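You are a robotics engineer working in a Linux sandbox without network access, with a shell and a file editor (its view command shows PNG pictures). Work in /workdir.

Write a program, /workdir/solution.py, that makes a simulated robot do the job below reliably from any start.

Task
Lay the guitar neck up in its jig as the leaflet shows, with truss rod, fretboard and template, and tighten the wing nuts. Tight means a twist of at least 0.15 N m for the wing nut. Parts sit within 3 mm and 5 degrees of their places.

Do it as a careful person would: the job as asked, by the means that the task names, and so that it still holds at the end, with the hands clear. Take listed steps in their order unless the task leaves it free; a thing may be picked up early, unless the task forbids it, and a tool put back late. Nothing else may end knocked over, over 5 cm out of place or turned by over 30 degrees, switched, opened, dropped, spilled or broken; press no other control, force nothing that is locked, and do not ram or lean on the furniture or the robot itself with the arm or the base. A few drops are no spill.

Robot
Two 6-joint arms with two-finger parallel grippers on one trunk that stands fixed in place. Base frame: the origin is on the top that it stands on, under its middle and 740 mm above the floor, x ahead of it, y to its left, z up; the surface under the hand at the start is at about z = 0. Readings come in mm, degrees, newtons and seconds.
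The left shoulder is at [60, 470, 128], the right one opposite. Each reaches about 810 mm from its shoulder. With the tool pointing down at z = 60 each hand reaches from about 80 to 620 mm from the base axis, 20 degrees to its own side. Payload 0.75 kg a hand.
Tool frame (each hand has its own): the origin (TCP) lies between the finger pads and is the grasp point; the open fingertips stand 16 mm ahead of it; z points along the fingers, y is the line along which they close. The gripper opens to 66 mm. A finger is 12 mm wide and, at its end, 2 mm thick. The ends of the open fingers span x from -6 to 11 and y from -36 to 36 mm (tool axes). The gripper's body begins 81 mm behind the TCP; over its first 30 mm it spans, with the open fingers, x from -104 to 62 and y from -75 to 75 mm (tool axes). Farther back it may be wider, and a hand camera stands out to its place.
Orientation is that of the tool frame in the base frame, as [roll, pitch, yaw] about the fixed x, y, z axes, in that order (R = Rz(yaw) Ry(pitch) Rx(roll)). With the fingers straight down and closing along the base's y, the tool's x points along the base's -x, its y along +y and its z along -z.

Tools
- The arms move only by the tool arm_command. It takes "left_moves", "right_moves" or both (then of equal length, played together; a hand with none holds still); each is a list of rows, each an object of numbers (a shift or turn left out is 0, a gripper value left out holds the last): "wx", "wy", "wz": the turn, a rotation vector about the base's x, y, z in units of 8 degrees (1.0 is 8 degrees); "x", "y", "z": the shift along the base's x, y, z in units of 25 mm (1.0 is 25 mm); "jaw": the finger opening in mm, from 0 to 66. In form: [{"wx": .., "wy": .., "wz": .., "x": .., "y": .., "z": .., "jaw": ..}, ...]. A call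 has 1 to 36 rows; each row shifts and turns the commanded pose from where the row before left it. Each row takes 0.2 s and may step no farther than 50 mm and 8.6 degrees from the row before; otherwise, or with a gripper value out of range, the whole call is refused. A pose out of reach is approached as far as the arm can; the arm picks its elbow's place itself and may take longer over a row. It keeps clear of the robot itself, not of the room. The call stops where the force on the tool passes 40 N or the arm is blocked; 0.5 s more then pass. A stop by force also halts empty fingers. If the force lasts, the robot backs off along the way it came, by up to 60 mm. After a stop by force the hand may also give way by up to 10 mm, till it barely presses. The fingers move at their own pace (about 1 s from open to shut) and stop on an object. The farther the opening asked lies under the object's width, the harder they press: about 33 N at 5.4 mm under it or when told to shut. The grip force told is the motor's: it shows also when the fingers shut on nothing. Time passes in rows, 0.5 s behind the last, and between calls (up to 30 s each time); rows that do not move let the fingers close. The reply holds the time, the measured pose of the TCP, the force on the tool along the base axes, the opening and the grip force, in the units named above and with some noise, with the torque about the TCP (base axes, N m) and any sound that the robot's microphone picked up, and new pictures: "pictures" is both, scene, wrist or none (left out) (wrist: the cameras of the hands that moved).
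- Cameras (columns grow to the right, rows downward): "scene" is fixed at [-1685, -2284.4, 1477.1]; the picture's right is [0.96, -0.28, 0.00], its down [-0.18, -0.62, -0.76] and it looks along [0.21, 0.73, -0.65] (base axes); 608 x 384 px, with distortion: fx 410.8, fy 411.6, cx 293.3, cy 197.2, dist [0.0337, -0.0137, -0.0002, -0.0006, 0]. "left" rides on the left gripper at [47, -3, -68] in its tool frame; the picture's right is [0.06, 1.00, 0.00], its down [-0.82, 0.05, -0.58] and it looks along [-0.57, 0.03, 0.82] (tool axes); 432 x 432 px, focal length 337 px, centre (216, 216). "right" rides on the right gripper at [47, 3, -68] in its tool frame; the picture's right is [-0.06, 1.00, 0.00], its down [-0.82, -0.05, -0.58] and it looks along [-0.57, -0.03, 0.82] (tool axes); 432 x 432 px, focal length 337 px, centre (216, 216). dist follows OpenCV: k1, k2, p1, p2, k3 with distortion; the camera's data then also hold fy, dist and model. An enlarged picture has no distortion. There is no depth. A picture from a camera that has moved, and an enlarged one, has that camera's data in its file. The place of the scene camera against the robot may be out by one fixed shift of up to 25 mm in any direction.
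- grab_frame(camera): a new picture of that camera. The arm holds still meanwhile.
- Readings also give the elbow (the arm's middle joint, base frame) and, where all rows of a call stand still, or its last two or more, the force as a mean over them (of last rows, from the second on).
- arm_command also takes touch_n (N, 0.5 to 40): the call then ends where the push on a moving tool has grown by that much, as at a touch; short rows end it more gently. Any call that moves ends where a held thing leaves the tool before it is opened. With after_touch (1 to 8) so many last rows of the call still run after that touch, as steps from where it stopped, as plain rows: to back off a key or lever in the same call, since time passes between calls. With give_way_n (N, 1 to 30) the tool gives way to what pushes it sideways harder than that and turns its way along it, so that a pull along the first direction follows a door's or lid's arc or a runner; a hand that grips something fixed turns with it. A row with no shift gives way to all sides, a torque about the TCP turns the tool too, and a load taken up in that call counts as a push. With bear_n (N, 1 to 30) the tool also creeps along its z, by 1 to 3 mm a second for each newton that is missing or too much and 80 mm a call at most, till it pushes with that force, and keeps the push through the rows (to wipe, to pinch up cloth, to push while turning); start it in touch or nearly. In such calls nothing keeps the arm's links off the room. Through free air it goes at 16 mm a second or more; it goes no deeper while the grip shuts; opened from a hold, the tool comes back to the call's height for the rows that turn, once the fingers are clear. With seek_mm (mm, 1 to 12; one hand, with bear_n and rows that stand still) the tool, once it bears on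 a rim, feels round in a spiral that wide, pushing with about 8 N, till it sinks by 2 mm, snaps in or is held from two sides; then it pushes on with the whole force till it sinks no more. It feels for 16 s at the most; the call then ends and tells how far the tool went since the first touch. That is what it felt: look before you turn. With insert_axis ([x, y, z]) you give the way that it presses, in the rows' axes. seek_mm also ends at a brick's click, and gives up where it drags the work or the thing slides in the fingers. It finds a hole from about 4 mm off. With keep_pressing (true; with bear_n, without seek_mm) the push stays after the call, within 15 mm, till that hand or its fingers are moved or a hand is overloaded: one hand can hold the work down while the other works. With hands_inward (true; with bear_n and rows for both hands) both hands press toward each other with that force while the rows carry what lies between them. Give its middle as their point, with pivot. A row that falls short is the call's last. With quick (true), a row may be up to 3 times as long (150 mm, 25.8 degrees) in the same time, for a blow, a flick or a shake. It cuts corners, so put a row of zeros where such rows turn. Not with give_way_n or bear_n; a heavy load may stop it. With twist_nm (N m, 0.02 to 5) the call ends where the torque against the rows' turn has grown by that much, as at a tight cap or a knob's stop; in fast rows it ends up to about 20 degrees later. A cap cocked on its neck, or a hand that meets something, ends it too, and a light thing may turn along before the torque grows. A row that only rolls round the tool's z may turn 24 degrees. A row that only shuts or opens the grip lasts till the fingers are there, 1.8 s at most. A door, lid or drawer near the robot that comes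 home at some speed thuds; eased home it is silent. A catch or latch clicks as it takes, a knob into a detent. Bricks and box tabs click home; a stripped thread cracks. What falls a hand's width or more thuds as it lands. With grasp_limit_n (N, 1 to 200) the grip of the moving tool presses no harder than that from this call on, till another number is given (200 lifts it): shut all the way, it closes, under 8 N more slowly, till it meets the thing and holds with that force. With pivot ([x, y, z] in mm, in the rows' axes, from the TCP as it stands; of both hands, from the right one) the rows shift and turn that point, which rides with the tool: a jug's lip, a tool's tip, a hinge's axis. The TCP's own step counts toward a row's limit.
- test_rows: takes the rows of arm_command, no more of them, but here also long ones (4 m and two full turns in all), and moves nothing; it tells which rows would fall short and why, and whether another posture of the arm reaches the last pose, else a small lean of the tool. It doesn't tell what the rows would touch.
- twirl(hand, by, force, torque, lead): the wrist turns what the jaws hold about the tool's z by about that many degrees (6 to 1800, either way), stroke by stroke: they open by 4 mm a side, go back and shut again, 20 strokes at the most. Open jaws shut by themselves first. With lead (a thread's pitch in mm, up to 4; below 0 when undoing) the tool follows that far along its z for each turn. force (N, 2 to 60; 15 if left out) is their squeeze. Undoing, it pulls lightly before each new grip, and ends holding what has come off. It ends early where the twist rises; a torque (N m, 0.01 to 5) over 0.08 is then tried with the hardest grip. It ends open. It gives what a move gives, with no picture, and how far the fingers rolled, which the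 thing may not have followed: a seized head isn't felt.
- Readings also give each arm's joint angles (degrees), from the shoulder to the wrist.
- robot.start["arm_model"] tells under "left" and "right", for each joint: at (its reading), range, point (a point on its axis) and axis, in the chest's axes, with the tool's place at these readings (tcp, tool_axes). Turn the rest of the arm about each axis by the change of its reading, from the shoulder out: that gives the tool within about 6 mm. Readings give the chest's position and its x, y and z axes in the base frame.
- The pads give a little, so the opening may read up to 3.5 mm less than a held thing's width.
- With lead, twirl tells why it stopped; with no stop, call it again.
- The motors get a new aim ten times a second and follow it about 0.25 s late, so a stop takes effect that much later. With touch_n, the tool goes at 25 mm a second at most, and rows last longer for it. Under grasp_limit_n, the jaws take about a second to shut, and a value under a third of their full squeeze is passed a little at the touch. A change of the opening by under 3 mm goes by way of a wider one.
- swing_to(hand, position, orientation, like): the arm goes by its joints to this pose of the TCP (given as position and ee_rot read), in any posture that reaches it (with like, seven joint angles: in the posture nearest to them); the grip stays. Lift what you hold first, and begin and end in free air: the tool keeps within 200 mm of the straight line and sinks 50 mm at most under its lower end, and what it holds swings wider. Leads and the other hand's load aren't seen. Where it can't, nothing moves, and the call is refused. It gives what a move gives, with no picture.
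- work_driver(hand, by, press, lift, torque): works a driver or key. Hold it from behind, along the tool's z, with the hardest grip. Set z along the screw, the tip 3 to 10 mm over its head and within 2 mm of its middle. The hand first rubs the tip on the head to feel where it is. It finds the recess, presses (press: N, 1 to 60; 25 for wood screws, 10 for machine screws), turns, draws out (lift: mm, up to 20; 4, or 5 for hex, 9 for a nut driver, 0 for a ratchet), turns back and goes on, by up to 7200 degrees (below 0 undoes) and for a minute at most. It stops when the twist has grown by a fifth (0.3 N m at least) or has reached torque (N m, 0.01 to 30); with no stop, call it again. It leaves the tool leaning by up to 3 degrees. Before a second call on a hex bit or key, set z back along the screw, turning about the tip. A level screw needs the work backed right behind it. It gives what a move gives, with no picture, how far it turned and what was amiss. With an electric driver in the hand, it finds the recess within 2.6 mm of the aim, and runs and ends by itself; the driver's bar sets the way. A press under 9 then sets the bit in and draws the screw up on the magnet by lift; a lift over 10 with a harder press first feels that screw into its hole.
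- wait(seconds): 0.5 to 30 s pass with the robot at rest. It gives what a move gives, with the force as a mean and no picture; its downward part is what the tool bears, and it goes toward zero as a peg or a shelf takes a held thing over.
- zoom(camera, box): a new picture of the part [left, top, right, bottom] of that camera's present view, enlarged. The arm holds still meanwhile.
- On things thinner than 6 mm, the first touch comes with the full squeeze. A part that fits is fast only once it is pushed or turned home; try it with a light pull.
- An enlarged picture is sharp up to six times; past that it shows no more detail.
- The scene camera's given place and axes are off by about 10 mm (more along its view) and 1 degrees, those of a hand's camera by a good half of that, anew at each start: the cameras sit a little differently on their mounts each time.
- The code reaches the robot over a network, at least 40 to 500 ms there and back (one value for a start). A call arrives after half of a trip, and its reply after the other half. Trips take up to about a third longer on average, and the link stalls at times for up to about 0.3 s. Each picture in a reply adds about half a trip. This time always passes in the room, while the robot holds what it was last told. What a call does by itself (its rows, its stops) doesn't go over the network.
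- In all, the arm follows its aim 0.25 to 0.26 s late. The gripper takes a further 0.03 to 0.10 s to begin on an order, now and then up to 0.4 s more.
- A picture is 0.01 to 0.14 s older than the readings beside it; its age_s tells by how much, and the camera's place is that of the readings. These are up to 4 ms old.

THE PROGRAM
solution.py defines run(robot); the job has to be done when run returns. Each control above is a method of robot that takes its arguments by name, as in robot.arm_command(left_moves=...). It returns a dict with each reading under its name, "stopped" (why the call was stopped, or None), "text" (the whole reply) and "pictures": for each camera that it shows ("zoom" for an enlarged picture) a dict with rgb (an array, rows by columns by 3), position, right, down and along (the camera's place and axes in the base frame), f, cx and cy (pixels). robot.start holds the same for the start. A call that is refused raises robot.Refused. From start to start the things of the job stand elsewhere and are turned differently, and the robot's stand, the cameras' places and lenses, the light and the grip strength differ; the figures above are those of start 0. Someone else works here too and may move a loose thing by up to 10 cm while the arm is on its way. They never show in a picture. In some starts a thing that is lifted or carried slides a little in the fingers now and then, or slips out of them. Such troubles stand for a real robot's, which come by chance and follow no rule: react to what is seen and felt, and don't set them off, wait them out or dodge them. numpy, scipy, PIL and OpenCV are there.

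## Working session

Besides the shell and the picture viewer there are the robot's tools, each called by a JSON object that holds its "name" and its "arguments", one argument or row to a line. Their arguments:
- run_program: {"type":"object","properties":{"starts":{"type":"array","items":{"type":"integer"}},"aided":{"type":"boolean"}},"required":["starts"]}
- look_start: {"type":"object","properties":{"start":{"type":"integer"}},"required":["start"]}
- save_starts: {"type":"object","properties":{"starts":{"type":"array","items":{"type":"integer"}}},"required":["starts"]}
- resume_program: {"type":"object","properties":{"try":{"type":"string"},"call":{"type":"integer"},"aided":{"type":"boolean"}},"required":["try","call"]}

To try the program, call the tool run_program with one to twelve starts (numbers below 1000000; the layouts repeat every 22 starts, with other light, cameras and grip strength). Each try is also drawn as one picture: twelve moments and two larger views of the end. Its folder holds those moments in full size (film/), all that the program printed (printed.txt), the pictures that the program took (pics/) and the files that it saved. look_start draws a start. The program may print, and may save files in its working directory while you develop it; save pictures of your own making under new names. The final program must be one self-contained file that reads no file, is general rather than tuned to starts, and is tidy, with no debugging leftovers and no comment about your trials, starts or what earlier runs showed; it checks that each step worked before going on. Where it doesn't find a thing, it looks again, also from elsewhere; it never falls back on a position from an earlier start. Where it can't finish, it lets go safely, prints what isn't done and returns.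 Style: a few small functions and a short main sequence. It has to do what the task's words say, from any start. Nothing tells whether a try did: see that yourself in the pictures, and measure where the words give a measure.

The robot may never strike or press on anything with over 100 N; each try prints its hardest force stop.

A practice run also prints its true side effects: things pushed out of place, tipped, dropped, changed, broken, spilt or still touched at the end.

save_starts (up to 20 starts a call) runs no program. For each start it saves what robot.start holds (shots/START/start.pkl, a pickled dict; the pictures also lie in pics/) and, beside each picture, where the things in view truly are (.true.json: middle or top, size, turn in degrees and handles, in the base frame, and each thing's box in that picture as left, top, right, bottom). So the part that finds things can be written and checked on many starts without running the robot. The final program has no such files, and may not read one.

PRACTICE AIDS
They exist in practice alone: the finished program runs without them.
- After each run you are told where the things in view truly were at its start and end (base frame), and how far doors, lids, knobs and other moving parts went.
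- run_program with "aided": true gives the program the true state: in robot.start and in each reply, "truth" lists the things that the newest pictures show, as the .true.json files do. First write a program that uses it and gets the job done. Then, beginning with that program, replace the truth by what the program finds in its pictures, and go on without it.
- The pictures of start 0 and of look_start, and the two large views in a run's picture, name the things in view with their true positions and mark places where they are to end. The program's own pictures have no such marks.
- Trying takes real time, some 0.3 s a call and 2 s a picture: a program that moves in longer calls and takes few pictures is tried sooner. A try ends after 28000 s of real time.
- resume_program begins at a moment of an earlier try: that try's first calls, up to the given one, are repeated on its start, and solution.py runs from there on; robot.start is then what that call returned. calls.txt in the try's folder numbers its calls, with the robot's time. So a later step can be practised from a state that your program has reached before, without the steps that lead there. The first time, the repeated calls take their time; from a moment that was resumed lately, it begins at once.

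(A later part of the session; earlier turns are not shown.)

```bash
cd /workdir; cat src/d_world.py src/f_find.py
```

```text
# ---------------------------------------------------------------- where things are

OFFSET_SPREAD = np.array([.6, 1.5, 2.5, 1.5, 2, 3])      # degrees between the joints and their readings
PLAY_SPREAD = np.array([.06, .1, .15, .15, .2, .15])     # the part of that which changes with posture and load
GOOD, SURE, FAIR = .35, .45, .28      # shares of edges that make a match: as a rule, after a wide search, of a nut


def given_mount(hand):
    return pose([47, -2.8 * SIDE[hand], -68], rot('xyz', [-35.07, 0, 90 - 3.41 * SIDE[hand]]))


class World:
    """A tree of frames (bench, hands, cameras, parts) with one covariance over all their errors."""

    def __init__(self, chains, joints):
        self.chains, self.joints = chains, joints
        self.value, self.parent, self.slot, self.cov = {}, {}, {}, np.zeros((0, 0))
        self.homes, self.misses = {}, []       # the places each part was taken from; the tool's poses at failed grips
        for hand in SIDE:
            self.put((hand, 'offset'), np.zeros(6), OFFSET_SPREAD)
            self.put((hand, 'play'), np.zeros(6), PLAY_SPREAD)
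            self.put((hand, 'camera'), given_mount(hand), spread(5, .6), hand)

    def put(self, name, value, deviations, parent=None):
        """Enters a thing, or forgets what was known of it."""
        if name not in self.slot:
            self.slot[name] = slice(len(self.cov), len(self.cov) + 6)
            self.cov = np.pad(self.cov, (0, 6))
        self.value[name], self.parent[name] = value, parent
        self.cov[self.slot[name]] = self.cov[:, self.slot[name]] = 0
        self.loosen(name, deviations)

    def loosen(self, name, deviations, axes=np.eye(3)):
        axes = block_diag(axes, axes)
        self.cov[self.slot[name], self.slot[name]] += axes * np.square(deviations) @ axes.T

    def forget(self, name):
        self.value.pop(name, None)

    def snapshot(self):
        return copy.deepcopy((self.value, self.parent, self.slot, self.cov, self.joints))

    def restore(self, snapshot):
        self.value, self.parent, self.slot, self.cov, self.joints = copy.deepcopy(snapshot)

    def parts(self):
        known = (None, *SIDE, *self.value)
        return [name for name in self.value if isinstance(name, str) and self.parent[name] in known]

    def offsets(self, hand):
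        return self.value[hand, 'offset'] + self.value[hand, 'play']

    def follow(self, hand, joints):
        """Takes new joint readings; the farther the arm went, the less of its play is still known."""
        keep, slot = np.exp(-norm(joints - self.joints[hand]) / 40 - .01), self.slot[hand, 'play']
        self.joints[hand] = joints
        self.value[hand, 'play'] *= keep
        self.cov[slot] *= keep
        self.cov[:, slot] *= keep
        self.loosen((hand, 'play'), PLAY_SPREAD * np.sqrt(1 - keep ** 2))

    def frame(self, name):
        """A thing's pose in the base frame, and its twist per error of the state."""
        slopes = np.zeros((6, len(self.cov)))
        if name is None:
            return np.eye(4), slopes
        if name in SIDE:
            T, J = self.chains[name].forward(self.joints[name] + self.offsets(name))
            slopes[:, self.slot[name, 'offset']] = slopes[:, self.slot[name, 'play']] = J
            return T, slopes
        base, slopes = self.frame(self.parent[name])
        T = base @ self.value[name]
        slopes = lever(base, T) @ slopes
        slopes[:, self.slot[name]] += block_diag(base[:3, :3], base[:3, :3])
        return T, slopes

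    def relative(self, name, to):
        (T, slopes), (base, base_slopes) = self.frame(name), self.frame(to)
        return inv(base) @ T, block_diag(base[:3, :3], base[:3, :3]).T @ (slopes - lever(base, T) @ base_slopes)

    def __getitem__(self, name):
        return self.frame(name)[0]

    def attach(self, name, parent):
        """From now on the thing moves with that parent."""
        self.value[name], slopes = self.relative(name, parent)
        self.parent[name], change = parent, np.eye(len(self.cov))
        change[self.slot[name]] = slopes
        self.cov = change @ self.cov @ change.T

    def learn(self, slopes, matrix, vector):
        gain = self.cov @ slopes.T @ inv(matrix @ slopes @ self.cov @ slopes.T + np.eye(len(matrix)))
        step = gain @ vector
        self.cov -= gain @ matrix @ slopes @ self.cov
        self.cov = (self.cov + self.cov.T) / 2
        for name, value in self.value.items():
            self.value[name] = moved(value, step[self.slot[name]]) if value.ndim == 2 else value + step[self.slot[name]]

    def assume(self, name, to, T, deviations):
        """Takes it as known that a thing lies at T against another."""
        now, slopes = self.relative(name, to)
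        self.learn(slopes, np.diag(deviations ** -2.), twist_to(T, now) / deviations ** 2)

    def shape(self, part):
        return HELD_PIN if kind_of(part) == 'pin' and self.parent[part] in SIDE else SHAPES[kind_of(part)]

    def edges(self, but):
        """The edge points of all parts but one and what it carries."""
        return np.vstack([apply(self[part], SHAPES[kind_of(part)].edges[:, :3])
                          for part in self.parts() if but not in (part, self.parent[part])])

    def top(self, points):
        """The height of the bench, or of the parts on it, at these x and y."""
        top = np.zeros(points.shape[:-1])
        for planes in (planes for part in self.parts() for planes in solids_at(SHAPES[kind_of(part)], self[part], 0)):
            up = planes[:, 2] + 1e-9
            cut = -(points @ planes[:, :2].T + planes[:, 3]) / up
            low, high = cut[..., up < 0].max(-1), cut[..., up > 0].min(-1)
            top = np.maximum(top, high * (high > low))
        return top

    def solids(self, picture, part):
        """The other things that can hide a part's edges, as planes in the camera's frame."""
        view = inv(self[picture.hand, 'camera'])
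        things = {name: SHAPES[kind_of(name)] for name in self.parts() if name != part}
        things[picture.hand] = picture.fingers
        growth = {name: 2.5 for name in self.parts() if self.parent[name] == part} | {self.parent[part]: -.8}
        return [planes for name, shape in things.items()
                for planes in solids_at(shape, view @ self[name], growth.get(name, .8))]

    def match(self, picture, name, shape, solids):
        """Learns from a shape in a picture. Gives the share of its edges found, or None if too few should show."""
        T, slopes = self.relative(name, (picture.hand, 'camera'))
        noise = np.diag(spread(.12, .04) ** 2)
        result = fit(picture, shape, T, slopes @ self.cov @ slopes.T + noise, solids)
        if result is None:
            return None
        matrix, vector, share = result
        if share > GOOD:
            damping = inv(np.eye(6) + matrix @ noise)
            self.learn(slopes, damping @ matrix, damping @ vector)
        return share

    def see(self, picture, parts=None):
        """Learns from the parts in a picture but for the nuts, the large and well-known ones first."""
        self.follow(picture.hand, picture.joints)
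        parts = parts or [part for part in self.parts() if kind_of(part) != 'nut']
        parts = sorted(parts, key=lambda part: list(SHAPES).index(kind_of(part)))
        return {part: self.match(picture, part, self.shape(part), self.solids(picture, part)) for part in parts}

    def see_again(self, pictures, part):
        """Learns from a part in earlier pictures. Gives the shares of its edges found where it should show."""
        joints = dict(self.joints)
        shares = [self.see(picture, [part])[part] for picture in pictures]
        for hand in SIDE:
            self.follow(hand, joints[hand])
        return [share for share in shares if share is not None] or [0]

    def see_nut(self, picture, nut, doubt, least=FAIR):
        """Learns where a nut is, how it is turned and, if it is loose, in what way it lies. Tells whether it shows."""
        def turns(way):
            yaws = range(-24, 25, 3) if held else range(-180, 180, 4) if tilt_of(way) else range(-88, 90, 4)
            return [inv(rest) @ flat(0, 0, 0, yaw) @ way for yaw in yaws]

        self.see(picture)
        before, held, solids = self.snapshot(), self.parent[nut] in SIDE, self.solids(picture, nut)
        rest = np.eye(4) if self.parent[nut] else rest_of(nut, self[nut])
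        self.loosen(nut, doubt)
        T, slopes = self.relative(nut, (picture.hand, 'camera'))
        prior = slopes @ self.cov @ slopes.T + np.diag(spread(0 if held else 3, 0) ** 2)
        score, shift, turn = sweep(picture, SHAPES['nut'], T, prior, turns(rest), solids)
        if score < least + .15 and not self.parent[nut]:
            other = sweep(picture, SHAPES['nut'], T, prior, sum(map(turns, rests(nut)), []), solids)
            if other[0] > max(score + .05, FAIR + .1):
                score, shift, turn = other
        if score > least:
            self.learn(picture.slopes(apply(T, [(0, 0, 10)]), T[:3, 3])[0] @ slopes, np.eye(2), shift)
            self.value[nut] = self.value[nut] @ turn
        else:
            self.restore(before)
        return score > least

    def camera_of(self, picture):
        tool = self.chains[picture.hand].forward(picture.joints + self.value[picture.hand, 'offset'])[0]
        return tool @ self.value[picture.hand, 'camera']
# ---------------------------------------------------------------- finding the parts

BARS, NUTS, PINS = ([f'{kind} {k}' for k in range(count)] for kind, count in (('bar', 2), ('nut', 4), ('pin', 2)))
LOOSE = [['neck'], ['board'], ['rod'], ['template'], ['block'], BARS, NUTS]
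LEAST_SCORE = dict(jig=.2, neck=.5, rod=.6, board=.5, template=.28, bar=.55, block=.6, nut=.73)
LIES_AT = dict(rod=REST_TOP, board=REST_TOP, template=REST_TOP)
RADIUS = dict(neck=330, rod=214, board=210, template=65, bar=46, block=45, pin=0, nut=0)
# A large part that has fallen may lie at these heights, and askew by about these angles.
STACK = (0, 14, 28, 42, 56)
ASKEW = dict(neck=(8, 2, 4), rod=(.5, 5, 4), board=(14, 3, 4), template=(5, 5, 4), bar=(12, 3, 4), block=(.1, .1, 4))
BENCH = (50, -600, 690, 680)
# x, y, z, yaw and pitch of the left hand for pictures that cover its half of the bench
SURVEY = [(290, 145, 250, -29, 18), (428, 276, 224, -6, 19), (479, 584, 343, -90, 16), (269, 477, 305, 108, 29),
          (169, 174, 366, 89, 32)]
SECOND_SURVEY = [(370, 145, 312, -154, 21), (395, 585, 279, -20, 21), (471, 320, 373, 142, 33),
                 (236, 445, 294, 98, 28), (112, 148, 323, -4, 12)]


def survey(arms, views):
    """Pictures of the whole bench."""
    pictures = []
    for arm in arms:
        side, shots = SIDE[arm.hand], []
        if arm.bench is not None:
            clear_the_way(arms, arm)
        for x, y, z, yaw, pitch in views:
            arm.travel(pose([x, y * side, z], rot('yz', [pitch, yaw * side])) @ DOWN)
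            shots.append(arm.shoot())
        arm.park()
        if arm.bench is None:
            arm.bench = bench_colour([shot['rgb'] for shot in shots])
        pictures += [arm.develop(shot) for shot in shots]
    return pictures


def covers(world, part, point, margin):
    """Whether a point lies over a part's outline."""
    corners = SHAPES[kind_of(part)].edges[:, :2]
    inside = apply(inv(world[part]), point)[:2]
    return (inside > corners.min(0) - margin).all() and (inside < corners.max(0) + margin).all()


def is_taken(world, others, T):
    on_robot = norm(T[:2, 3]) < 55 or norm(abs(T[:2, 3]) - [60, 470]) < 95
    return on_robot or any(covers(world, other, T[:3, 3], 6) for other in others)


def locate(world, pictures, parts):
    """Searches the pictures for like parts that lie on the bench, and enters them. Gives those still missing.
    Their edges must bear a find out, except for nuts, which are too small for that from afar."""
    kind, missing = kind_of(parts[0]), list(parts)
    views = [(picture, world.camera_of(picture)) for picture in pictures]
    for score, T in search(views, SHAPES[kind], np.eye(4), LIES_AT.get(kind, 0), BENCH):
        if missing and score > LEAST_SCORE[kind] and not is_taken(world, world.parts(), T):
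            before, (shift, turn) = world.snapshot(), dict(jig=(20, 3), nut=(6, 15)).get(kind, (6, 4))
            world.put(missing[0], T, spread([shift, shift, .1], [.03, .03, turn]))
            if kind == 'nut' or max(world.see_again(pictures, missing[0])) > SURE:
                missing.pop(0)
            else:
                world.restore(before)
    return missing


def find_all(world, arms):
    wanted = [['jig'], *LOOSE]
    for views in (SURVEY, SECOND_SURVEY):
        pictures = survey(arms, views)
        for picture in pictures[::3]:
            world.match(picture, picture.hand, picture.fingers, [])
        wanted = [missing for parts in wanted if (missing := locate(world, pictures, parts))]
        if not wanted:
            break
    else:
        raise Trouble(f'not found: {", ".join(sum(wanted, []))}')
    for pin, y in zip(PINS, (22, -22)):
        world.put(pin, flat(0, y, BLOCK_THICK / 2), spread(.3, .5), 'block')


def clear_the_way(arms, arm):
    for other in arms:
        if other is not arm:
            other.park()


def call_arm(arms, point):
    """The arm that is nearer to a point; the other one makes way."""
    arm = min(arms, key=lambda arm: norm(arm.shoulder - point))
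    clear_the_way(arms, arm)
    return arm


def go_look(arms, point, distance, slant=4):
    """Brings the nearer hand's camera to a point. Gives that arm, or None."""
    arm = call_arm(arms, point)
    view = arm.viewpoint(point, distance, slant)
    return arm if view is not None and arm.travel(view) else None


def look_round(world, arms, points):
    """Pictures of three points, each at another slant."""
    pictures = []
    for point, slant in zip(points, (4, 28, 16)):
        if arm := go_look(arms, point * [1, 1, 0], 360, slant):
            pictures.append(arm.look())
            world.see(pictures[-1])
    return pictures


def guesses(world, pictures, part, last, area):
    """The likeliest poses of a part that may have fallen anywhere; those near its last pose come first."""
    kind, views = kind_of(part), [(picture, world.camera_of(picture)) for picture in pictures]
    ways, floors = rests(part)[:1 + (kind == 'pin')], STACK if RADIUS[kind] else [world.top]
    found = [find for way, floor in product(ways, floors) for find in search(views, SHAPES[kind], way, floor, area)]
    if kind == 'rod':
        found += [(score, T @ flat(24, 0, 0, 180)) for score, T in found]
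    if kind == 'block':
        found = [(score, T @ flat(0, 0, 0, 180 * (T[:3, 0] @ last[:3, 0] < 0))) for score, T in found]
    found.sort(key=lambda find: min(norm((find[1] - last)[:2, 3]), 250) / 500 - find[0] - min(find[1][2, 3], 10) / 60)
    like = [other for other in world.parts() if kind_of(other) == kind or (other, kind) == ('rod', 'pin')]
    return [T for score, T in found if score > .3 and not is_taken(world, like, T)][:20 if kind == 'rod' else 10]


def fit_best(world, pictures, part, poses, ways):
    """Enters a large part where its edges fit best, from these poses and ways of lying. Tells whether they fit."""
    before, fits = world.snapshot(), []
    for T, way in product(poses, ways):
        world.put(part, T @ way, np.zeros(6))
        world.loosen(part, spread(7, ASKEW[kind_of(part)]), T[:3, :3])
        shares = world.see_again(pictures, part)
        if max(shares) > SURE:
            fits.append((np.mean(shares), world.snapshot()))
        world.restore(before)
    if fits:
        world.restore(max(fits, key=lambda fit: fit[0])[1])
    return bool(fits)


def look_down_on_rod(world, arms, pictures):
    """Tells by the rod's width, seen from straight above, whether it lies on its side."""
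    base = footing('rod', world['rod'])
    views = [(arm, arm.overhead(flat(*base[:3, 3], yaw_of(base) + spin) @ DOWN)) for arm in arms for spin in (0, 180)]
    arm, view = min(views, key=lambda way: way[0].strain(way[1]) + norm((way[1] - base)[:2, 3]))
    clear_the_way(arms, arm)
    if arm.reaches(view) and arm.travel(view):
        picture, grid = arm.look(), np.dstack(np.meshgrid(np.arange(-100, 101, 10), np.arange(-20, 20, .25), [7]))
        world.see(picture, [part for part in world.parts() if part not in ('rod', *NUTS)])
        pixels = picture.project(apply(inv(world[arm.hand, 'camera']) @ base, grid))
        width = np.percentile((picture.likeness(pixels, COLOUR['blue']) > .2).sum(0) / 4, 70)
        fit_best(world, [*pictures, picture], 'rod', [base], [rests('rod')[int(width > 8.6)]])


def visit(world, arms, part, poses):
    """Goes to see a small part at each of these poses, till it shows. Tells whether it did."""
    for T in poses:
        world.put(part, T, spread([4, 4, .5], [.03, .03, 8]))
        if arm := go_look(arms, T[:3, 3], 200, 22):
            picture = arm.look(apply(T, [0, 0, 10]), 60)
            if world.see_nut(picture, part, spread(0, 0), .4) if part in NUTS else (world.see(picture)[part] or 0) > .5:
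                return True
    world.forget(part)
    return False


def find_again(world, arms, part):
    """Looks for a part that is not where it was thought to be: round that place first, then all over the bench."""
    last, radius = world[part], RADIUS[kind_of(part)]
    spot, homes = last[:2, 3], world.homes.get(part, [])
    standing = [home for home in homes if norm(home[:2, 3] - spot) < 10][-1:] + [last] * (world.parent[part] == 'neck')
    if part in PINS and visit(world, arms, part, standing):
        return
    world.forget(part)
    for views in (None, SECOND_SURVEY, SURVEY):
        ends = apply(last, [(radius * share, 0, 0) for share in (0, -.7, .7)])
        pictures = survey(arms, views) if views else look_round(world, arms, ends)
        poses = guesses(world, pictures, part, last, BENCH if views else np.r_[spot - 170, spot + 170])
        if fit_best(world, pictures, part, poses, rests(part)) if radius else visit(world, arms, part, poses):
            return part == 'rod' and look_down_on_rod(world, arms, pictures)
    raise Trouble(f'{part} is lost')
```

```bash
cd /workdir; cat sh.sh rep.sh; cat dev/dbg.py | head -150; cat dev/x10.py; cat dev/x4.py; cat /tmp/p6.py
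```

```text
sh () 
{ 
    awk -v a=$2 -v b=$3 '{n=substr($1,2)+0} /^\[/ && n>=a && n<=b' runs/$1/printed.txt | cut -c1-${4:-190}
}
#!/bin/bash
# rep.sh NNN : short report of a batch
for d in /workdir/runs/$1_start*; do echo "== $(basename $d)"; grep -hE "MISHAP|FOUND|SET DOWN|RUBBED|VISIT .* False|FIT BEST .* False|REFUSED|INSERT .* False|SEATED .* False|Error|Trouble|ALL DONE|ON STUD .* False" $d/printed.txt | sed 's/ < fit_in.*//; s/ < start_nut.*//; s/ < persist.*//; s/ est (.*//; s/ wanted.*//' | cut -c1-150; done
# ================================================================ development only
import pickle, time, traceback, os, sys
np.set_printoptions(precision=2, suppress=True, linewidth=200)
cv2.setNumThreads(1)
LOG = dict(n=0, t=0, pics=0)
def say(*a): print(f"[{LOG['n']} {LOG['t']:.0f}s]", *a, flush=True)
def deg(d): return np.r_[d[:3], np.degrees(d[3:])]
def short(T): return f'({T[0,3]:.1f},{T[1,3]:.1f},{T[2,3]:.1f} yaw {yaw_of(T):.2f} tilt {tilt_of(T):.2f})'
class Spy:
    def __init__(s, robot): s.robot, s.start, s.Refused = robot, robot.start, robot.Refused; s.last = robot.start
    def __getattr__(s, name):
        def call(**k):
            try: r = getattr(s.robot, name)(**k)
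            except s.robot.Refused as e: LOG['n'] += 1; say('REFUSED', name, str(e)[:200]); raise
            LOG['n'] += 1; LOG['t'] = r.get('time', LOG['t'])
            if 'left_position' in r: s.last = r
            if r.get('truth'): LOG['truth'] = r['truth']
            extra = [l for l in r.get('text', '').split('\n') if l and not l.startswith(('time', 'left_', 'right_', 'left joints', 'right joints', 'chest', 'truth', 'stops so far'))] if name not in ('grab_frame', 'zoom') else []
            if r.get('stopped') or extra: say('NOTE', name, r.get('stopped'), ' / '.join(extra)[:300])
            return r
        return call
def overlay(w, pic, z=1., text=''):
    im = cv2.resize(pic.rgb, None, fx=z, fy=z, interpolation=cv2.INTER_CUBIC)
    for n in w.parts() + [pic.hand]:
        sh = pic.fingers if n in SIDE else SHAPES[kind_of(n)]
        px, nm, sl, col, dk = visible_edges(pic, sh, w.relative(n, (pic.hand, 'camera'))[0], [] if n in SIDE else w.solids(pic, n))
        if not len(px): continue
        m, o, _ = find_edges(pic, px, nm, col, dk, 3); ok = ((m > .15) & (abs(o) < 1.5)).any(1)
        for u, g in zip(px, ok): cv2.circle(im, tuple(np.int32(u * z * 8 - 4)), 6, (0, 255, 0) if g else (255, 0, 255), -1, cv2.LINE_AA, 3)
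    im = np.ascontiguousarray(im[::-1, ::-1]); cv2.putText(im, text, (3, 12), 0, .42, (255, 255, 0), 1); return im
def wrap(owner, name, after):
    old = owner[name] if isinstance(owner, dict) else getattr(owner, name)
    def new(*a, **k):
        r = old(*a, **k); after(r, *a, **k); return r
    if isinstance(owner, dict): owner[name] = new
    else: setattr(owner, name, new)
def _develop(p, arm, data): p.rgb = data['rgb']; p.raw = (data, arm.opening, arm.bench); p.fresh = True
wrap(Arm, 'develop', _develop)
NAMES = dict(neck='routed neck', rod='truss rod', board='drilled', template='peghead', bar='clamp bar', block='pin block', pin='locating', nut='wing nut')
def true_of(arm, part):
    c = arm.world[part][:3, 3]; ts = [t for t in LOG.get('truth') or [] if t['name'].startswith(NAMES[kind_of(part)])]
    if not ts: return ''
    t = min(ts, key=lambda t: norm(np.array(t['centre']) - c)); return f"TRUE {part} {t['centre']} yaw {t['yaw']} tilt {t['tilt']} z {t['foot_top_z']} est {short(arm.world[part])}"
def _see(w, picture, parts=None):
    if not getattr(picture, 'fresh', False): return _old_see(w, picture, parts)
    snap = w.snapshot(); r = _old_see(w, picture, parts); tag = f"{LOG['n']:04d}"
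    os.makedirs('looks', exist_ok=True)
    if parts is None: pickle.dump((snap, picture.raw, picture.hand, picture.joints), open(f"looks/{tag}.pkl", 'wb'))
    cv2.imwrite(f"looks/{tag}.jpg", overlay(w, picture, 1.25, f"{LOG['n']} {picture.hand}")[..., ::-1])
    held = [f'{n} in hand moved {deg(twist_to(w.value[n], snap[0][n]))}' for n in w.parts() if w.parent[n] in SIDE]
    say('look' if parts is None else 'relook', picture.hand, ' '.join(f'{n}:{v:.2f}' for n, v in r.items() if v is not None), *held)
    return r
_old_see = World.see; World.see = _see
def _unfresh(old):
    def new(world, pictures, *a):
        for p in pictures: p.fresh = False
        if len(pictures) == 1: os.makedirs('looks', exist_ok=True); pickle.dump((world.snapshot(), pictures[0].raw, pictures[0].hand, pictures[0].joints), open(f"looks/{LOG['n']:04d}.pkl", 'wb')); cv2.imwrite(f"looks/{LOG['n']:04d}.jpg", pictures[0].rgb[::-1, ::-1, ::-1])
        return old(world, pictures, *a)
    return new
locate = _unfresh(locate)
wrap(Arm, 'inspect', lambda r, arm, part, *a, **k: LOG.get('truth') and say('   ', true_of(arm, part)))
def _settle(r, arm, T, *a, **k): say('settle', arm.hand, deg(twist_to(T, arm.tool)), 'lag', arm.lag)
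wrap(Arm, 'settle', _settle)
def state(arm):
    l = arm.robot.last; h = arm.hand
    return f"tool {arm.tool[:3,3]} give {deg(twist_to(arm.chain.forward(arm.world.joints[h] - arm.lag)[0], arm.chain.forward(arm.aim)[0]))} F {l[h+'_wrist_force']} M {l[h+'_moment']} w {arm.opening}"
wrap(Arm, 'lower', lambda r, arm, d, **k: say(f'lower {d:.1f}', state(arm)))
wrap(Arm, 'set_jaw', lambda r, arm, o: say(f'jaw {o}', state(arm)))
G = globals()
wrap(Arm, 'seek', lambda r, arm, *a: say('SOUGHT', state(arm)))
wrap(G, 'close_in', lambda r, w, way, part: say('close in', r, deg(twist_to(inv(way.arm.tool) @ w[part], inv(way.leaning)))))
wrap(G, 'search', lambda r, *a: say('search', ' '.join(f'{s:.2f}:{T[0,3]:.0f},{T[1,3]:.0f},{yaw_of(T):.0f}' for s, T in r[:6])))
wrap(G, 'survey', lambda r, *a: pickle.dump([(p.raw, p.hand, p.joints) for p in r] + [a[0][0].robot.start], open(f"survey_{LOG['n']}.pkl", 'wb')))
wrap(G, 'locate', lambda r, w, p, parts, *a: say('locate', *[f'{n} {short(w[n])}' for n in parts if n not in r], 'MISSING' * bool(r), *r))
wrap(G, 'plan', lambda r, w, arms, part, *a, **k: say('plan', part, short(w[part]), r and (r.arm.hand, r.hold.width, short(r.leaning @ DOWN), short(r.target))))
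wrap(G, 'take', lambda r, w, arms, way, part: say('TAKEN', part))
wrap(G, 'insert', lambda r, w, arm, part, seat, feel: say('INSERT', part, r, deg(twist_to(w.relative(part, seat.base)[0], seat.pose))))
wrap(Arm, 'lift', lambda r, arm, d, **k: say(f'lift {d:.1f}', state(arm)))
_assume = World.assume
def assume(w, name, to, T, dev):
    if to not in SIDE: say('found at', name, deg(twist_to(w.relative(name, to)[0], T)))
    _assume(w, name, to, T, dev)
World.assume = assume
wrap(G, 'is_seated', lambda r, w, arm, part, seat: say('SEATED', part, r, deg(twist_to(w.value[part], seat.pose))))
wrap(G, 'fit_in', lambda r, w, arms, part, seat: checkpoint(w, arms, part))
wrap(G, 'fit_rod', lambda r, w, arms, part, seat: checkpoint(w, arms, part))
wrap(G, 'rub', lambda r, w, arms, part: say('RUBBED'))
wrap(G, 'put_down', lambda r, w, arm, part, place: say('SET DOWN', part, short(w[part]), 'wanted', short(place)))
wrap(STEPS, 'finding the parts', lambda r, w, arms: checkpoint(w, arms, 'survey'))
wrap(G, 'find_again', lambda r, w, arms, part: say('FOUND AGAIN', part, short(w[part]), true_of(arms[0], part)))
wrap(G, 'guesses', lambda r, w, p, part, *a: say('guesses', part, *[short(T) for T in r[:5]]))
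wrap(G, 'visit', lambda r, w, arms, part, poses: say('VISIT', part, r))
wrap(G, 'fit_best', lambda r, w, p, part, poses, ways: say('FIT BEST', part, r, [round(tilt_of(T)) for T in ways]))
def _mishap(s, *a): Exception.__init__(s, *a); say('MISHAP', type(s).__name__, *a, 'in', ' < '.join(f.name for f in traceback.extract_stack()[-2::-1] if f.name not in ('new', 'expect', '<lambda>'))[:110])
Mishap.__init__ = _mishap
def _quiet(old):
    def new(world, pictures, part):
        for p in pictures: p.fresh = False
        return old(world, pictures, part)
    return new
World.see_again = _quiet(World.see_again)
def rstate(arm): return state(arm) + f' roll {arm.roll:.1f}'
wrap(G, 'sweep', lambda r, *a: say('sweep', f'{r[0]:.2f}', r[1], r[2] is not None and short(r[2])))
wrap(G, 'turn_nut', lambda r, w, arm, nut, torque, **k: say('TURN', nut, torque, r, f'z {w.value[nut][2,3] - NUT_DOWN:.1f}', rstate(arm)))
wrap(G, 'sits_on_stud', lambda r, w, arm, nut: say('ON STUD', nut, r, f'z {w.value[nut][2,3] - NUT_DOWN:.1f}', true_of(arm, BARS[int(np.argmin([norm(w[b][:3,3] - w[nut][:3,3]) for b in BARS]))]) if LOG.get('truth') else ''))
wrap(G, 'start_nut', lambda r, w, arms, nut, seat: checkpoint(w, arms, 'started ' + nut))
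wrap(G, 'tighten', lambda r, w, arms, arm, nut: checkpoint(w, arms, 'TIGHT ' + nut))
wrap(G, 'preview', lambda r, w, arms, seat: say('neck at', deg(twist_to(w.value['neck'], NECK_SEAT.pose))))
def _see_nut(r, w, picture, nut, doubt, *a):
    c = apply(w.relative(nut, (picture.hand, 'camera'))[0], (0, 0, 10)); u = picture.project(c); z = 400 / (60 * picture.f / c[2])
    im = cv2.warpAffine(picture.rgb, np.array([[z, 0, 200 - z * (u[0] - .5) - .5], [0, z, 200 - z * (u[1] - .5) - .5]]), (400, 400), flags=cv2.INTER_CUBIC)
    for v in visible_edges(picture, SHAPES['nut'], w.relative(nut, (picture.hand, 'camera'))[0], w.solids(picture, nut))[0]: cv2.circle(im, tuple(np.int32(((v - u) * z + 199.5) * 8)), 8, (0, 255, 0) if r else (255, 0, 255), -1, cv2.LINE_AA, 3)
    im = np.ascontiguousarray(im[::-1, ::-1]); cv2.putText(im, f"{LOG['n']} {nut}", (3, 12), 0, .42, (255, 255, 0), 1)
    os.makedirs('nuts', exist_ok=True); cv2.imwrite(f"nuts/{LOG['n']:04d}.jpg", im[..., ::-1]); say('   nut', r, w.parent[nut], short(w.value[nut] if w.parent[nut] not in SIDE else DOWN @ w.value[nut]))
wrap(World, 'see_nut', _see_nut)
def checkpoint(world, arms, tag):
    pickle.dump((world.snapshot(), arms[0].robot.start, [{k: v for k, v in a.__dict__.items() if k not in ('robot', 'world', 'chain', 'hold')} for a in arms], dict(LOG), arms[0].world.homes), open(f"cp_{LOG['n']}.pkl", 'wb'))
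    say('CHECKPOINT', tag, f'cpu {time.process_time():.0f}')
def begin(robot, resume=None):
    robot = Spy(robot)
    if resume: snap, robot.start, states, log, homes = pickle.load(open(resume, 'rb')); LOG.update(log)
    pickle.dump([robot.start], open('start.pkl', 'wb'))
    chains = {hand: Chain(robot.start, hand) for hand in SIDE}
    world = World(chains, {hand: chains[hand].home for hand in SIDE}); arms = [Arm(robot, world, hand) for hand in SIDE]
    if resume:
        world.restore(snap); world.homes = {k: v if isinstance(v, list) else [v] for k, v in homes.items()}
        for a, s in zip(arms, states): a.__dict__.update(s)
    return world, arms
STARTS = {0: [319.4, 151.6, 268.1], 1: [347.5, 233.0, 239.7], 2: [330.2, 124.7, 238.6], 3: [266.9, 111.0, 289.2], 4: [286.5, 30.2, 237.5], 5: [324.0, 140.5, 238.5], 6: [309.4, 170.5, 239.5], 7: [339.6, 285.9, 240.4], 8: [346.8, 61.9, 238.0], 9: [282.2, 61.7, 267.9], 10: [345.9, 68.8, 237.7], 11: [346.5, 63.0, 237.5], 12: [390.3, 623.1, 252.0], 13: [361.4, 337.6, 282.1], 14: [320.7, 148.9, 270.1], 15: [326.2, 135.6, 238.8], 16: [307.5, 175.2, 239.4], 17: [275.7, 86.3, 271.7], 18: [324.9, 139.1, 238.9], 19: [286.6, 29.3, 237.3]}

def which(robot): return min(STARTS, key=lambda s: norm(np.subtract(STARTS[s], robot.start['left_position'])))
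def lay_rod_on_side(world, arms):
    way = fetch(world, arms, 'rod', middle_spots(world, 'rod'))
    places = [raised(way.target @ tipped('rod', 0, 'x', a), 4) for a in (50, -50)]
    place = min(places, key=lambda T: (not way.arm.reaches(holding(world, 'rod', T), 24), way.arm.strain(holding(world, 'rod', T), 24)))
    say('TEST lay', short(place), way.arm.reaches(holding(world, 'rod', place), 24))
    put_down(world, way.arm, 'rod', place)
    find_again(world, arms, 'rod')
def run(robot):
    world, arms = begin(robot); s = which(robot); say('start', s)
    offsets, plain = [{3: 2.5, 11: 2.5, 16: -2.8, 18: 3.5}.get(s, 0)], G['lower_into']
    def off_lower(world, arms, way, part, seat):
        if part == 'rod' and offsets: seat = seat._replace(pose=flat(offsets.pop(), 0, 0) @ seat.pose)
        return plain(world, arms, way, part, seat)
    G['lower_into'] = off_lower
    try:
        for name, step in STEPS.items():
            if name == 'truss rod' and s in (11, 18):
                try: lay_rod_on_side(world, arms)
                except Mishap:
                    for arm in arms: free_hand(world, arm)
                    find_again(world, arms, 'rod')
            step(world, arms)
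        say('ALL DONE')
    except Exception: traceback.print_exc()
    for arm in arms: free_hand(world, arm); arm.park()
    print('.' * 1500)
def run(robot):
    world, arms = begin(robot)
    try:
        for name, step in STEPS.items(): step(world, arms)
        say('ALL DONE')
    except Exception: traceback.print_exc()
    for arm in arms: free_hand(world, arm); arm.park()
    print('.' * 1500)
import sys
sys.argv=['x','no']
exec(open('/workdir/dev/p4.py').read())
w,arms=cp('026_start3','started nut 0')
w.forget('nut 2')
def tryall(tag):
    print(tag)
    for r in (98,108,118,130,145):
        out=[]
        for ang in (-95,-45,10):
            s=''
            for yaw in range(0,180,20):
                w.put('nut 3',flat(60+r*np.cos(np.radians(ang)),470+r*np.sin(np.radians(ang)),0,ang+yaw),spread(1,1))
                best=None
                for cost,way in picks(w,arms,'nut 3',False)[:1]:
                    if cost<np.inf: best=way
                if best is None: s+=' ---- ';continue
                g=best.leaning@DOWN
                sk=(yaw_of(g)-best.hold.yaw+90)%180-90
                s+=f" {dict([(14.2,'H'),(34,'T'),(3.5,'w')])[best.hold.width]}{tilt_of(g):2.0f}{'s' if abs(sk)>8 else '.' if abs(sk)>3 else ' '} "
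            out.append(s)
        print(r,'|'.join(out))
tryall('now')
```

```bash
cd /workdir; ls runs | tail -30; ls runs/027_start3 | head; grep -n "meet the robot" runs/027_start3/printed.txt | head -20; wc -l runs/027_start3/printed.txt
```

```text
021_start21
022_start1
022_start12
022_start19
022_start21
023_start12
023_start13
023_start14
023_start15
023_start17
023_start20
023_start4
023_start9
024_start17
025_start13
025_start17
025_start20
025_start4
026_start0
026_start10
026_start2
026_start3
026_start5
026_start6
026_start7
026_start8
027_start11
027_start16
027_start18
027_start3
calls.txt
cp_264.pkl
cp_329.pkl
cp_361.pkl
cp_395.pkl
cp_427.pkl
cp_44.pkl
cp_459.pkl
cp_492.pkl
cp_553.pkl
650:[618 1072s] NOTE arm_command None left hand out of reach, approached as far as the arm can: row 5 (row 5: the arm would meet the robot's body; short by 3.0 mm and 0.0 degrees)
673:[633 1090s] NOTE arm_command None left hand out of reach, approached as far as the arm can: row 4 (row 4: the arm would meet the robot's body; short by 10.0 mm and 0.0 degrees)
678:[636 1094s] NOTE arm_command None left hand out of reach, approached as far as the arm can: row 5 (row 5: the arm would meet the robot's body; short by 4.0 mm and 1.0 degrees)
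701:[651 1113s] NOTE arm_command None left hand out of reach, approached as far as the arm can: row 5 (row 5: the arm would meet the robot's body; short by 4.0 mm and 0.0 degrees)
706:[655 1118s] NOTE arm_command None left hand out of reach, approached as far as the arm can: row 5 (row 5: the arm would meet the robot's body; short by 3.0 mm and 0.0 degrees)
729:[670 1137s] NOTE arm_command None left hand out of reach, approached as far as the arm can: row 5 (row 5: the arm would meet the robot's body; short by 8.0 mm and 0.0 degrees)
734:[673 1140s] NOTE arm_command None left hand out of reach, approached as far as the arm can: row 5 (row 5: the arm would meet the robot's body; short by 5.0 mm and 1.0 degrees)
757:[688 1159s] NOTE arm_command None left hand out of reach, approached as far as the arm can: row 4 (row 4: the arm would meet the robot's body; short by 9.0 mm and 0.0 degrees)
762:[691 1163s] NOTE arm_command None left hand out of reach, approached as far as the arm can: row 5 (row 5: the arm would meet the robot's body; short by 4.0 mm and 1.0 degrees)
789:[708 1186s] NOTE arm_command None left hand out of reach, approached as far as the arm can: row 5 (row 5: the arm would meet the robot's body; short by 4.0 mm and 1.0 degrees)
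817:[725 1213s] NOTE arm_command None left hand out of reach, approached as far as the arm can: row 4 (row 4: the arm would meet the robot's body; short by 10.0 mm and 0.0 degrees)
822:[728 1216s] NOTE arm_command None left hand out of reach, approached as far as the arm can: row 5 (row 5: the arm would meet the robot's body; short by 6.0 mm and 1.0 degrees)
838 runs/027_start3/printed.txt
```

```bash
cd /workdir; . ./sh.sh; sh 027_start3 606 730 210 | grep -vE "sweep|search|guesses|relook" | head -120; echo; grep -nE "plan nut.*\((4|5)[0-9]\.[0-9],3[45]" runs/0{19,26}_start3/printed.txt | cut -c1-220
```

```text
[606 1052s] settle left [-0.5   0.41  0.03 -0.35 -0.08  0.19] lag [-0.18  0.32 -0.14 -0.39  0.22 -0.15]
[607 1055s] TURN nut 0 0.2 False z 0.6 tool [318.27 270.26  80.7 ] give [-0.61  0.02 -2.39 -0.28  0.18  1.24] F [-0.5, 2.5, 1.4] M [-0.15, -0.16, 0.07] w 13.0 roll 154.2
[608 1057s] jaw 54 tool [316.57 270.54  79.84] give [-2.3   0.32 -3.3  -0.06  0.64  0.34] F [-1.9, 2.1, -0.1] M [-0.02, -0.06, 0.06] w 54.0
[609 1057s] look left jig:1.00 board:1.00 bar 1:1.00
[609 1057s]    nut True jig (-205.0,-46.0,61.5 yaw 75.97 tilt 0.01)
[609 1057s]     TRUE nut 0 [322.0, 270.0, 71.0] yaw -16.0 tilt 0 z [62.0, 80.0] est (318.6,270.5,61.5 yaw -13.91 tilt 0.04)
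[609 1057s] ON STUD nut 0 True z -0.1 TRUE bar 1 [367.0, 271.0, 54.0] yaw -90.0 tilt 0 z [46.0, 62.0] est (363.7,271.3,45.5 yaw 90.23 tilt 0.04)
[610 1058s] jaw 54 tool [317.19 270.34  79.86] give [-2.3   0.22 -3.4  -0.06  0.64  0.34] F [-1.3, 1.7, 0.6] M [0.0, -0.08, 0.09] w 54.0
[611 1061s] lift 45.0 tool [317.92 269.31 125.6 ] give [ -4.65   0.53 -12.1    0.64   1.6   -0.05] F [-0.2, -0.1, -3.4] M [-0.03, -0.08, 0.0] w 54.0
[612 1062s] CHECKPOINT started nut 0 cpu 64
[612 1062s] plan nut 1 (174.5,489.0,0.0 yaw -88.39 tilt 0.00) None
[612 1062s] plan nut 3 (50.0,352.5,0.0 yaw -25.71 tilt 0.00) None
[612 1062s] plan nut 3 (50.0,352.5,0.0 yaw -25.71 tilt 0.00) None
[612 1062s] plan nut 3 (50.0,352.5,0.0 yaw -25.71 tilt 0.00) ('left', 34, '(2.1,-7.4,27.0 yaw -85.00 tilt 30.54)', '(200.0,0.0,0.0 yaw -30.00 tilt 0.00)')
[614 1065s] look left 
[614 1065s]    nut True None (49.0,351.0,-0.0 yaw -25.71 tilt 0.00)
[614 1065s]     TRUE nut 3 [53.0, 353.0, 9.0] yaw -24.0 tilt 0 z [0.0, 18.0] est (49.0,351.0,-0.0 yaw -25.71 tilt 0.00)
[615 1068s] jaw 44 tool [ 35.85 273.87 146.95] give [-1.54  0.32 -3.12  0.51  0.32  0.3 ] F [0.0, -4.3, -0.6] M [-0.07, 0.08, -0.04] w 44.0
[617 1070s] look left 
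[617 1070s]    nut True None (48.7,350.9,0.0 yaw -25.71 tilt 0.00)
[617 1070s]     TRUE nut 3 [53.0, 353.0, 9.0] yaw -24.0 tilt 0 z [0.0, 18.0] est (48.7,350.9,0.0 yaw -25.71 tilt 0.00)
[618 1072s] NOTE arm_command None left hand out of reach, approached as far as the arm can: row 5 (row 5: the arm would meet the robot's body; short by 3.0 mm and 0.0 degrees)
[618 1072s] settle left [ 0.86  3.9  -4.09  0.84 -0.47  0.26] lag [-0.18  0.32 -0.14 -0.39  0.22 -0.15]
[618 1072s] close in False [-4.4   1.26 16.93  0.01  0.92 -0.39]
[618 1072s] MISHAP Mishap is hard to get at in take < fetch < pick_for < start_nut < persist < fit_nuts < run < <module> < _run_code < _run_module_as_main
[619 1073s] jaw 44 tool [ 46.35 339.58  43.89] give [-0.1   0.2  -0.2   0.09 -0.04  0.  ] F [-0.2, -1.8, 3.6] M [0.07, -0.02, -0.05] w 44.0
[620 1075s] lift 45.0 tool [ 47.47 336.64  90.79] give [ 0.81  4.41 -4.97  1.44 -0.44  0.09] F [-0.4, -0.8, -3.6] M [-0.09, -0.06, 0.0] w 44.0
[623 1078s] look left 
[625 1080s] look left 
[627 1082s] look left 
[629 1084s] look left 
[629 1084s]    nut True None (49.1,351.4,0.0 yaw 156.18 tilt 0.00)
[629 1084s] VISIT nut 3 True
[629 1084s] FOUND AGAIN nut 3 (49.1,351.4,0.0 yaw 156.18 tilt 0.00) TRUE nut 3 [53.0, 353.0, 9.0] yaw -24.0 tilt 0 z [0.0, 18.0] est (49.1,351.4,0.0 yaw 156.18 tilt 0.00)
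[629 1084s] plan nut 3 (49.1,351.4,0.0 yaw 156.18 tilt 0.00) None
[629 1084s] plan nut 3 (49.1,351.4,0.0 yaw 156.18 tilt 0.00) ('left', 34, '(-0.5,5.5,26.5 yaw 95.00 tilt 20.00)', '(200.0,0.0,0.0 yaw -120.00 tilt 0.00)')
[631 1087s] look left 
[631 1087s]    nut True None (49.4,351.4,0.0 yaw 156.18 tilt 0.00)
[631 1087s]     TRUE nut 3 [53.0, 353.0, 9.0] yaw -24.0 tilt 0 z [0.0, 18.0] est (49.4,351.4,0.0 yaw 156.18 tilt 0.00)
[632 1089s] jaw 44 tool [ 32.15 307.95 146.65] give [-0.63  4.36 -3.4   0.46  0.38  0.67] F [0.2, 3.8, -1.5] M [0.05, 0.0, 0.01] w 43.7
[633 1090s] NOTE arm_command None left hand out of reach, approached as far as the arm can: row 4 (row 4: the arm would meet the robot's body; short by 10.0 mm and 0.0 degrees)
[634 1090s] look left 
[634 1090s]    nut True None (49.1,351.2,0.0 yaw 156.18 tilt 0.00)
[634 1090s]     TRUE nut 3 [53.0, 353.0, 9.0] yaw -24.0 tilt 0 z [0.0, 18.0] est (49.1,351.2,0.0 yaw 156.18 tilt 0.00)
[636 1094s] NOTE arm_command None left hand out of reach, approached as far as the arm can: row 5 (row 5: the arm would meet the robot's body; short by 4.0 mm and 1.0 degrees)
[636 1094s] settle left [-0.27  3.28 -1.46  1.06 -0.36  0.2 ] lag [-0.18  0.32 -0.14 -0.39  0.22 -0.15]
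[636 1094s] close in False [-1.3  -1.35 14.73  0.07  1.12 -0.19]
[636 1094s] MISHAP Mishap is hard to get at in take < fetch < pick_for < start_nut < persist < fit_nuts < run < <module> < _run_code < _run_module_as_main
[637 1095s] jaw 44 tool [ 47.38 342.85  40.53] give [-0.2   0.2  -0.4   0.09 -0.04  0.1 ] F [0.1, -3.8, 1.9] M [0.1, 0.01, -0.01] w 43.8
[638 1097s] lift 45.0 tool [ 47.62 341.2   88.73] give [ 0.42  5.49 -4.46  1.57 -0.45  0.28] F [0.2, 0.1, -2.7] M [-0.11, -0.05, 0.01] w 43.9
[641 1100s] look left 
[643 1102s] look left 
[645 1104s] look left 
[647 1106s] look left 
[647 1106s]    nut True None (49.4,351.5,0.0 yaw 156.18 tilt 0.00)
[647 1106s] VISIT nut 3 True
[647 1106s] FOUND AGAIN nut 3 (49.4,351.5,0.0 yaw 156.18 tilt 0.00) TRUE nut 3 [53.0, 353.0, 9.0] yaw -24.0 tilt 0 z [0.0, 18.0] est (49.4,351.5,0.0 yaw 156.18 tilt 0.00)
[647 1106s] plan nut 3 (49.4,351.5,0.0 yaw 156.18 tilt 0.00) None
[647 1106s] plan nut 3 (49.4,351.5,0.0 yaw 156.18 tilt 0.00) ('left', 34, '(-0.8,9.4,24.9 yaw 95.00 tilt 40.00)', '(200.0,0.0,0.0 yaw 30.00 tilt 0.00)')
[649 1109s] look left 
[649 1109s]    nut True None (49.2,351.0,-0.0 yaw 156.18 tilt 0.00)
[649 1109s]     TRUE nut 3 [53.0, 353.0, 9.0] yaw -24.0 tilt 0 z [0.0, 18.0] est (49.2,351.0,-0.0 yaw 156.18 tilt 0.00)
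[650 1111s] jaw 44 tool [ 12.02 246.71 146.87] give [-0.43  3.52 -3.18  0.43  0.17  0.52] F [1.3, 2.9, -1.2] M [0.0, 0.01, 0.09] w 43.7
[651 1113s] NOTE arm_command None left hand out of reach, approached as far as the arm can: row 5 (row 5: the arm would meet the robot's body; short by 4.0 mm and 0.0 degrees)
[652 1113s] look left 
[652 1113s]    nut True None (49.0,351.1,-0.0 yaw 156.18 tilt 0.00)
[652 1113s]     TRUE nut 3 [53.0, 353.0, 9.0] yaw -24.0 tilt 0 z [0.0, 18.0] est (49.0,351.1,-0.0 yaw 156.18 tilt 0.00)
[655 1118s] NOTE arm_command None left hand out of reach, approached as far as the arm can: row 5 (row 5: the arm would meet the robot's body; short by 3.0 mm and 0.0 degrees)
[655 1118s] settle left [-0.09  1.71 -0.88  0.38 -0.07  0.48] lag [-0.57 -0.07 -0.1  -0.1  -0.07 -0.5 ]
[655 1118s] close in False [-7.46 -0.76 11.76  0.35  0.38 -0.33]
[655 1118s] MISHAP Mishap is hard to get at in take < fetch < pick_for < start_nut < persist < fit_nuts < run < <module> < _run_code < _run_module_as_main
[656 1119s] jaw 44 tool [ 45.9 340.7  38.7] give [-0.1   0.3  -0.1   0.09 -0.04 -0.  ] F [1.3, -1.8, 3.3] M [0.12, -0.01, -0.05] w 43.6
[657 1122s] lift 45.0 tool [ 46.32 337.68  85.29] give [ 0.96  4.65 -4.37  1.49 -0.71  0.2 ] F [-0.8, 0.1, -3.5] M [-0.11, -0.02, 0.03] w 43.6
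[660 1124s] look left 
[662 1126s] look left 
[664 1128s] look left 
[666 1130s] look left 
[666 1130s]    nut True None (49.4,351.4,0.0 yaw 156.18 tilt 0.00)
[666 1130s] VISIT nut 3 True
[666 1130s] FOUND AGAIN nut 3 (49.4,351.4,0.0 yaw 156.18 tilt 0.00) TRUE nut 3 [53.0, 353.0, 9.0] yaw -24.0 tilt 0 z [0.0, 18.0] est (49.4,351.4,0.0 yaw 156.18 tilt 0.00)
[666 1130s] plan nut 3 (49.4,351.4,0.0 yaw 156.18 tilt 0.00) None
[666 1130s] plan nut 3 (49.4,351.4,0.0 yaw 156.18 tilt 0.00) ('left', 34, '(0.7,7.7,27.0 yaw 95.00 tilt 30.54)', '(200.0,0.0,0.0 yaw 150.00 tilt 0.00)')
[668 1133s] look left 
[668 1133s]    nut True None (49.0,351.0,-0.0 yaw 156.18 tilt 0.00)
[668 1133s]     TRUE nut 3 [53.0, 353.0, 9.0] yaw -24.0 tilt 0 z [0.0, 18.0] est (49.0,351.0,-0.0 yaw 156.18 tilt 0.00)
[669 1135s] jaw 44 tool [  8.41 286.36 146.22] give [-0.13  4.14 -3.85  1.08 -0.47  0.1 ] F [2.0, 4.3, -1.7] M [-0.06, 0.04, -0.04] w 43.6
[670 1137s] NOTE arm_command None left hand out of reach, approached as far as the arm can: row 5 (row 5: the arm would meet the robot's body; short by 8.0 mm and 0.0 degrees)
[671 1137s] look left 
[671 1137s]    nut True None (49.0,351.0,-0.0 yaw 156.18 tilt 0.00)
[671 1137s]     TRUE nut 3 [53.0, 353.0, 9.0] yaw -24.0 tilt 0 z [0.0, 18.0] est (49.0,351.0,-0.0 yaw 156.18 tilt 0.00)
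[673 1140s] NOTE arm_command None left hand out of reach, approached as far as the arm can: row 5 (row 5: the arm would meet the robot's body; short by 5.0 mm and 1.0 degrees)
[673 1140s] settle left [-1.19  4.1  -3.23  0.7  -0.31  0.71] lag [-0.57 -0.07 -0.1  -0.1  -0.07 -0.5 ]
[673 1140s] close in False [-4.53 -4.19 15.6   0.29  0.82 -0.57]
[673 1140s] MISHAP Mishap is hard to get at in take < fetch < pick_for < start_nut < persist < fit_nuts < run < <module> < _run_code < _run_module_as_main
[674 1142s] jaw 44 tool [ 45.91 340.28  42.22] give [-0.5   0.11 -1.   -0.   -0.    0.  ] F [-0.1, -1.4, 3.7] M [0.12, 0.03, -0.08] w 43.6
[675 1144s] lift 45.0 tool [ 45.15 338.25  88.81] give [ 0.4   5.21 -5.27  1.4  -0.89  0.6 ] F [0.7, 0.6, -3.2] M [-0.13, -0.03, 0.04] w 43.6
[678 1147s] look left 
[680 1148s] look left 
[682 1150s] look left 
[684 1153s] look left 
[684 1153s]    nut True None (49.2,351.3,0.0 yaw -25.71 tilt 0.00)
[684 1153s] VISIT nut 3 True
[684 1153s] FOUND AGAIN nut 3 (49.2,351.3,0.0 yaw -25.71 tilt 0.00) TRUE nut 3 [53.0, 353.0, 9.0] yaw -24.0 tilt 0 z [0.0, 18.0] est (49.2,351.3,0.0 yaw -25.71 tilt 0.00)
[684 1153s] plan nut 3 (49.2,351.3,0.0 yaw -25.71 tilt 0.00) None
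[684 1153s] plan nut 3 (49.2,351.3,0.0 yaw -25.71 tilt 0.00) ('left', 34, '(3.3,-5.2,28.6 yaw -85.00 tilt 23.20)', '(200.0,0.0,0.0 yaw 60.00 tilt 0.00)')
[686 1155s] look left 
[686 1155s]    nut True None (48.9,351.4,0.0 yaw -25.71 tilt 0.00)
[686 1155s]     TRUE nut 3 [53.0, 353.0, 9.0] yaw -24.0 tilt 0 z [0.0, 18.0] est (48.9,351.4,0.0 yaw -25.71 tilt 0.00)
[687 1158s] jaw 44 tool [ 57.38 298.8  145.79] give [-2.54  4.72 -4.28  1.3  -0.14 -0.24] F [-1.7, 2.2, -1.8] M [0.01, -0.05, -0.06] w 43.7
[688 1159s] NOTE arm_command None left hand out of reach, approached as far as the arm can: row 4 (row 4: the arm would meet the robot's body; short by 9.0 mm and 0.0 degrees)
[689 1159s] look left 
[689 1159s]    nut True None (49.2,351.4,0.0 yaw -21.71 tilt 0.00)
[689 1159s]     TRUE nut 3 [53.0, 353.0, 9.0] yaw -24.0 tilt 0 z [0.0, 18.0] est (49.2,351.4,0.0 yaw -21.71 tilt 0.00)
[691 1163s] NOTE arm_command None left hand out of reach, approached as far as the arm can: row 5 (row 5: the arm would meet the robot's body; short by 4.0 mm and 1.0 degrees)
[691 1163s] settle left [-1.97  2.87 -3.35  0.8   0.23  0.53] lag [-0.57 -0.07 -0.1  -0.1  -0.07 -0.5 ]
[691 1163s] close in False [-3.03  0.28 16.44  0.61  0.62 -0.48]
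[691 1163s] MISHAP Mishap is hard to get at in take < fetch < pick_for < start_nut < persist < fit_nuts < run < <module> < _run_code < _run_module_as_main
[692 1164s] jaw 44 tool [ 51.98 342.55  44.24] give [-0.3   0.1  -0.7   0.13  0.05  0.03] F [0.9, -0.7, 3.7] M [0.08, -0.02, -0.06] w 43.7
[693 1166s] lift 45.0 tool [ 51.86 341.52  91.07] give [-1.85  6.   -5.48  1.64  0.23 -0.29] F [1.1, 0.4, -3.6] M [-0.09, 0.04, -0.02] w 43.7
[696 1169s] look left 

runs/019_start3/printed.txt:384:[369 649s] plan nut 3 (50.0,351.0,0.0 yaw 153.21 tilt 0.00) None
runs/019_start3/printed.txt:458:[427 784s] plan nut 3 (50.0,351.0,0.0 yaw 153.21 tilt 0.00) None
runs/019_start3/printed.txt:526:[485 920s] plan nut 3 (50.0,351.0,0.0 yaw 153.21 tilt 0.00) None
runs/019_start3/printed.txt:527:[485 920s] plan nut 3 (50.0,351.0,0.0 yaw 153.21 tilt 0.00) None
runs/019_start3/printed.txt:528:[485 920s] plan nut 3 (50.0,351.0,0.0 yaw 153.21 tilt 0.00) ('left', 34, '(-1.9,8.9,25.8 yaw 102.00 tilt 30.00)', '(200.0,0.0,0.0 yaw 90.00 tilt 0.00)')
runs/026_start3/printed.txt:330:[314 564s] plan nut 3 (50.0,352.5,0.0 yaw 153.21 tilt 0.00) None
runs/026_start3/printed.txt:407:[375 702s] plan nut 3 (50.0,352.5,0.0 yaw 153.21 tilt 0.00) None
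runs/026_start3/printed.txt:479:[439 851s] plan nut 3 (50.0,352.5,0.0 yaw 153.21 tilt 0.00) None
runs/026_start3/printed.txt:480:[439 851s] plan nut 3 (50.0,352.5,0.0 yaw 153.21 tilt 0.00) None
runs/026_start3/printed.txt:481:[439 851s] plan nut 3 (50.0,352.5,0.0 yaw 153.21 tilt 0.00) ('left', 34, '(-1.9,8.9,25.8 yaw 102.00 tilt 30.00)', '(200.0,0.0,0.0 yaw 150.00 tilt 0.00)')
```

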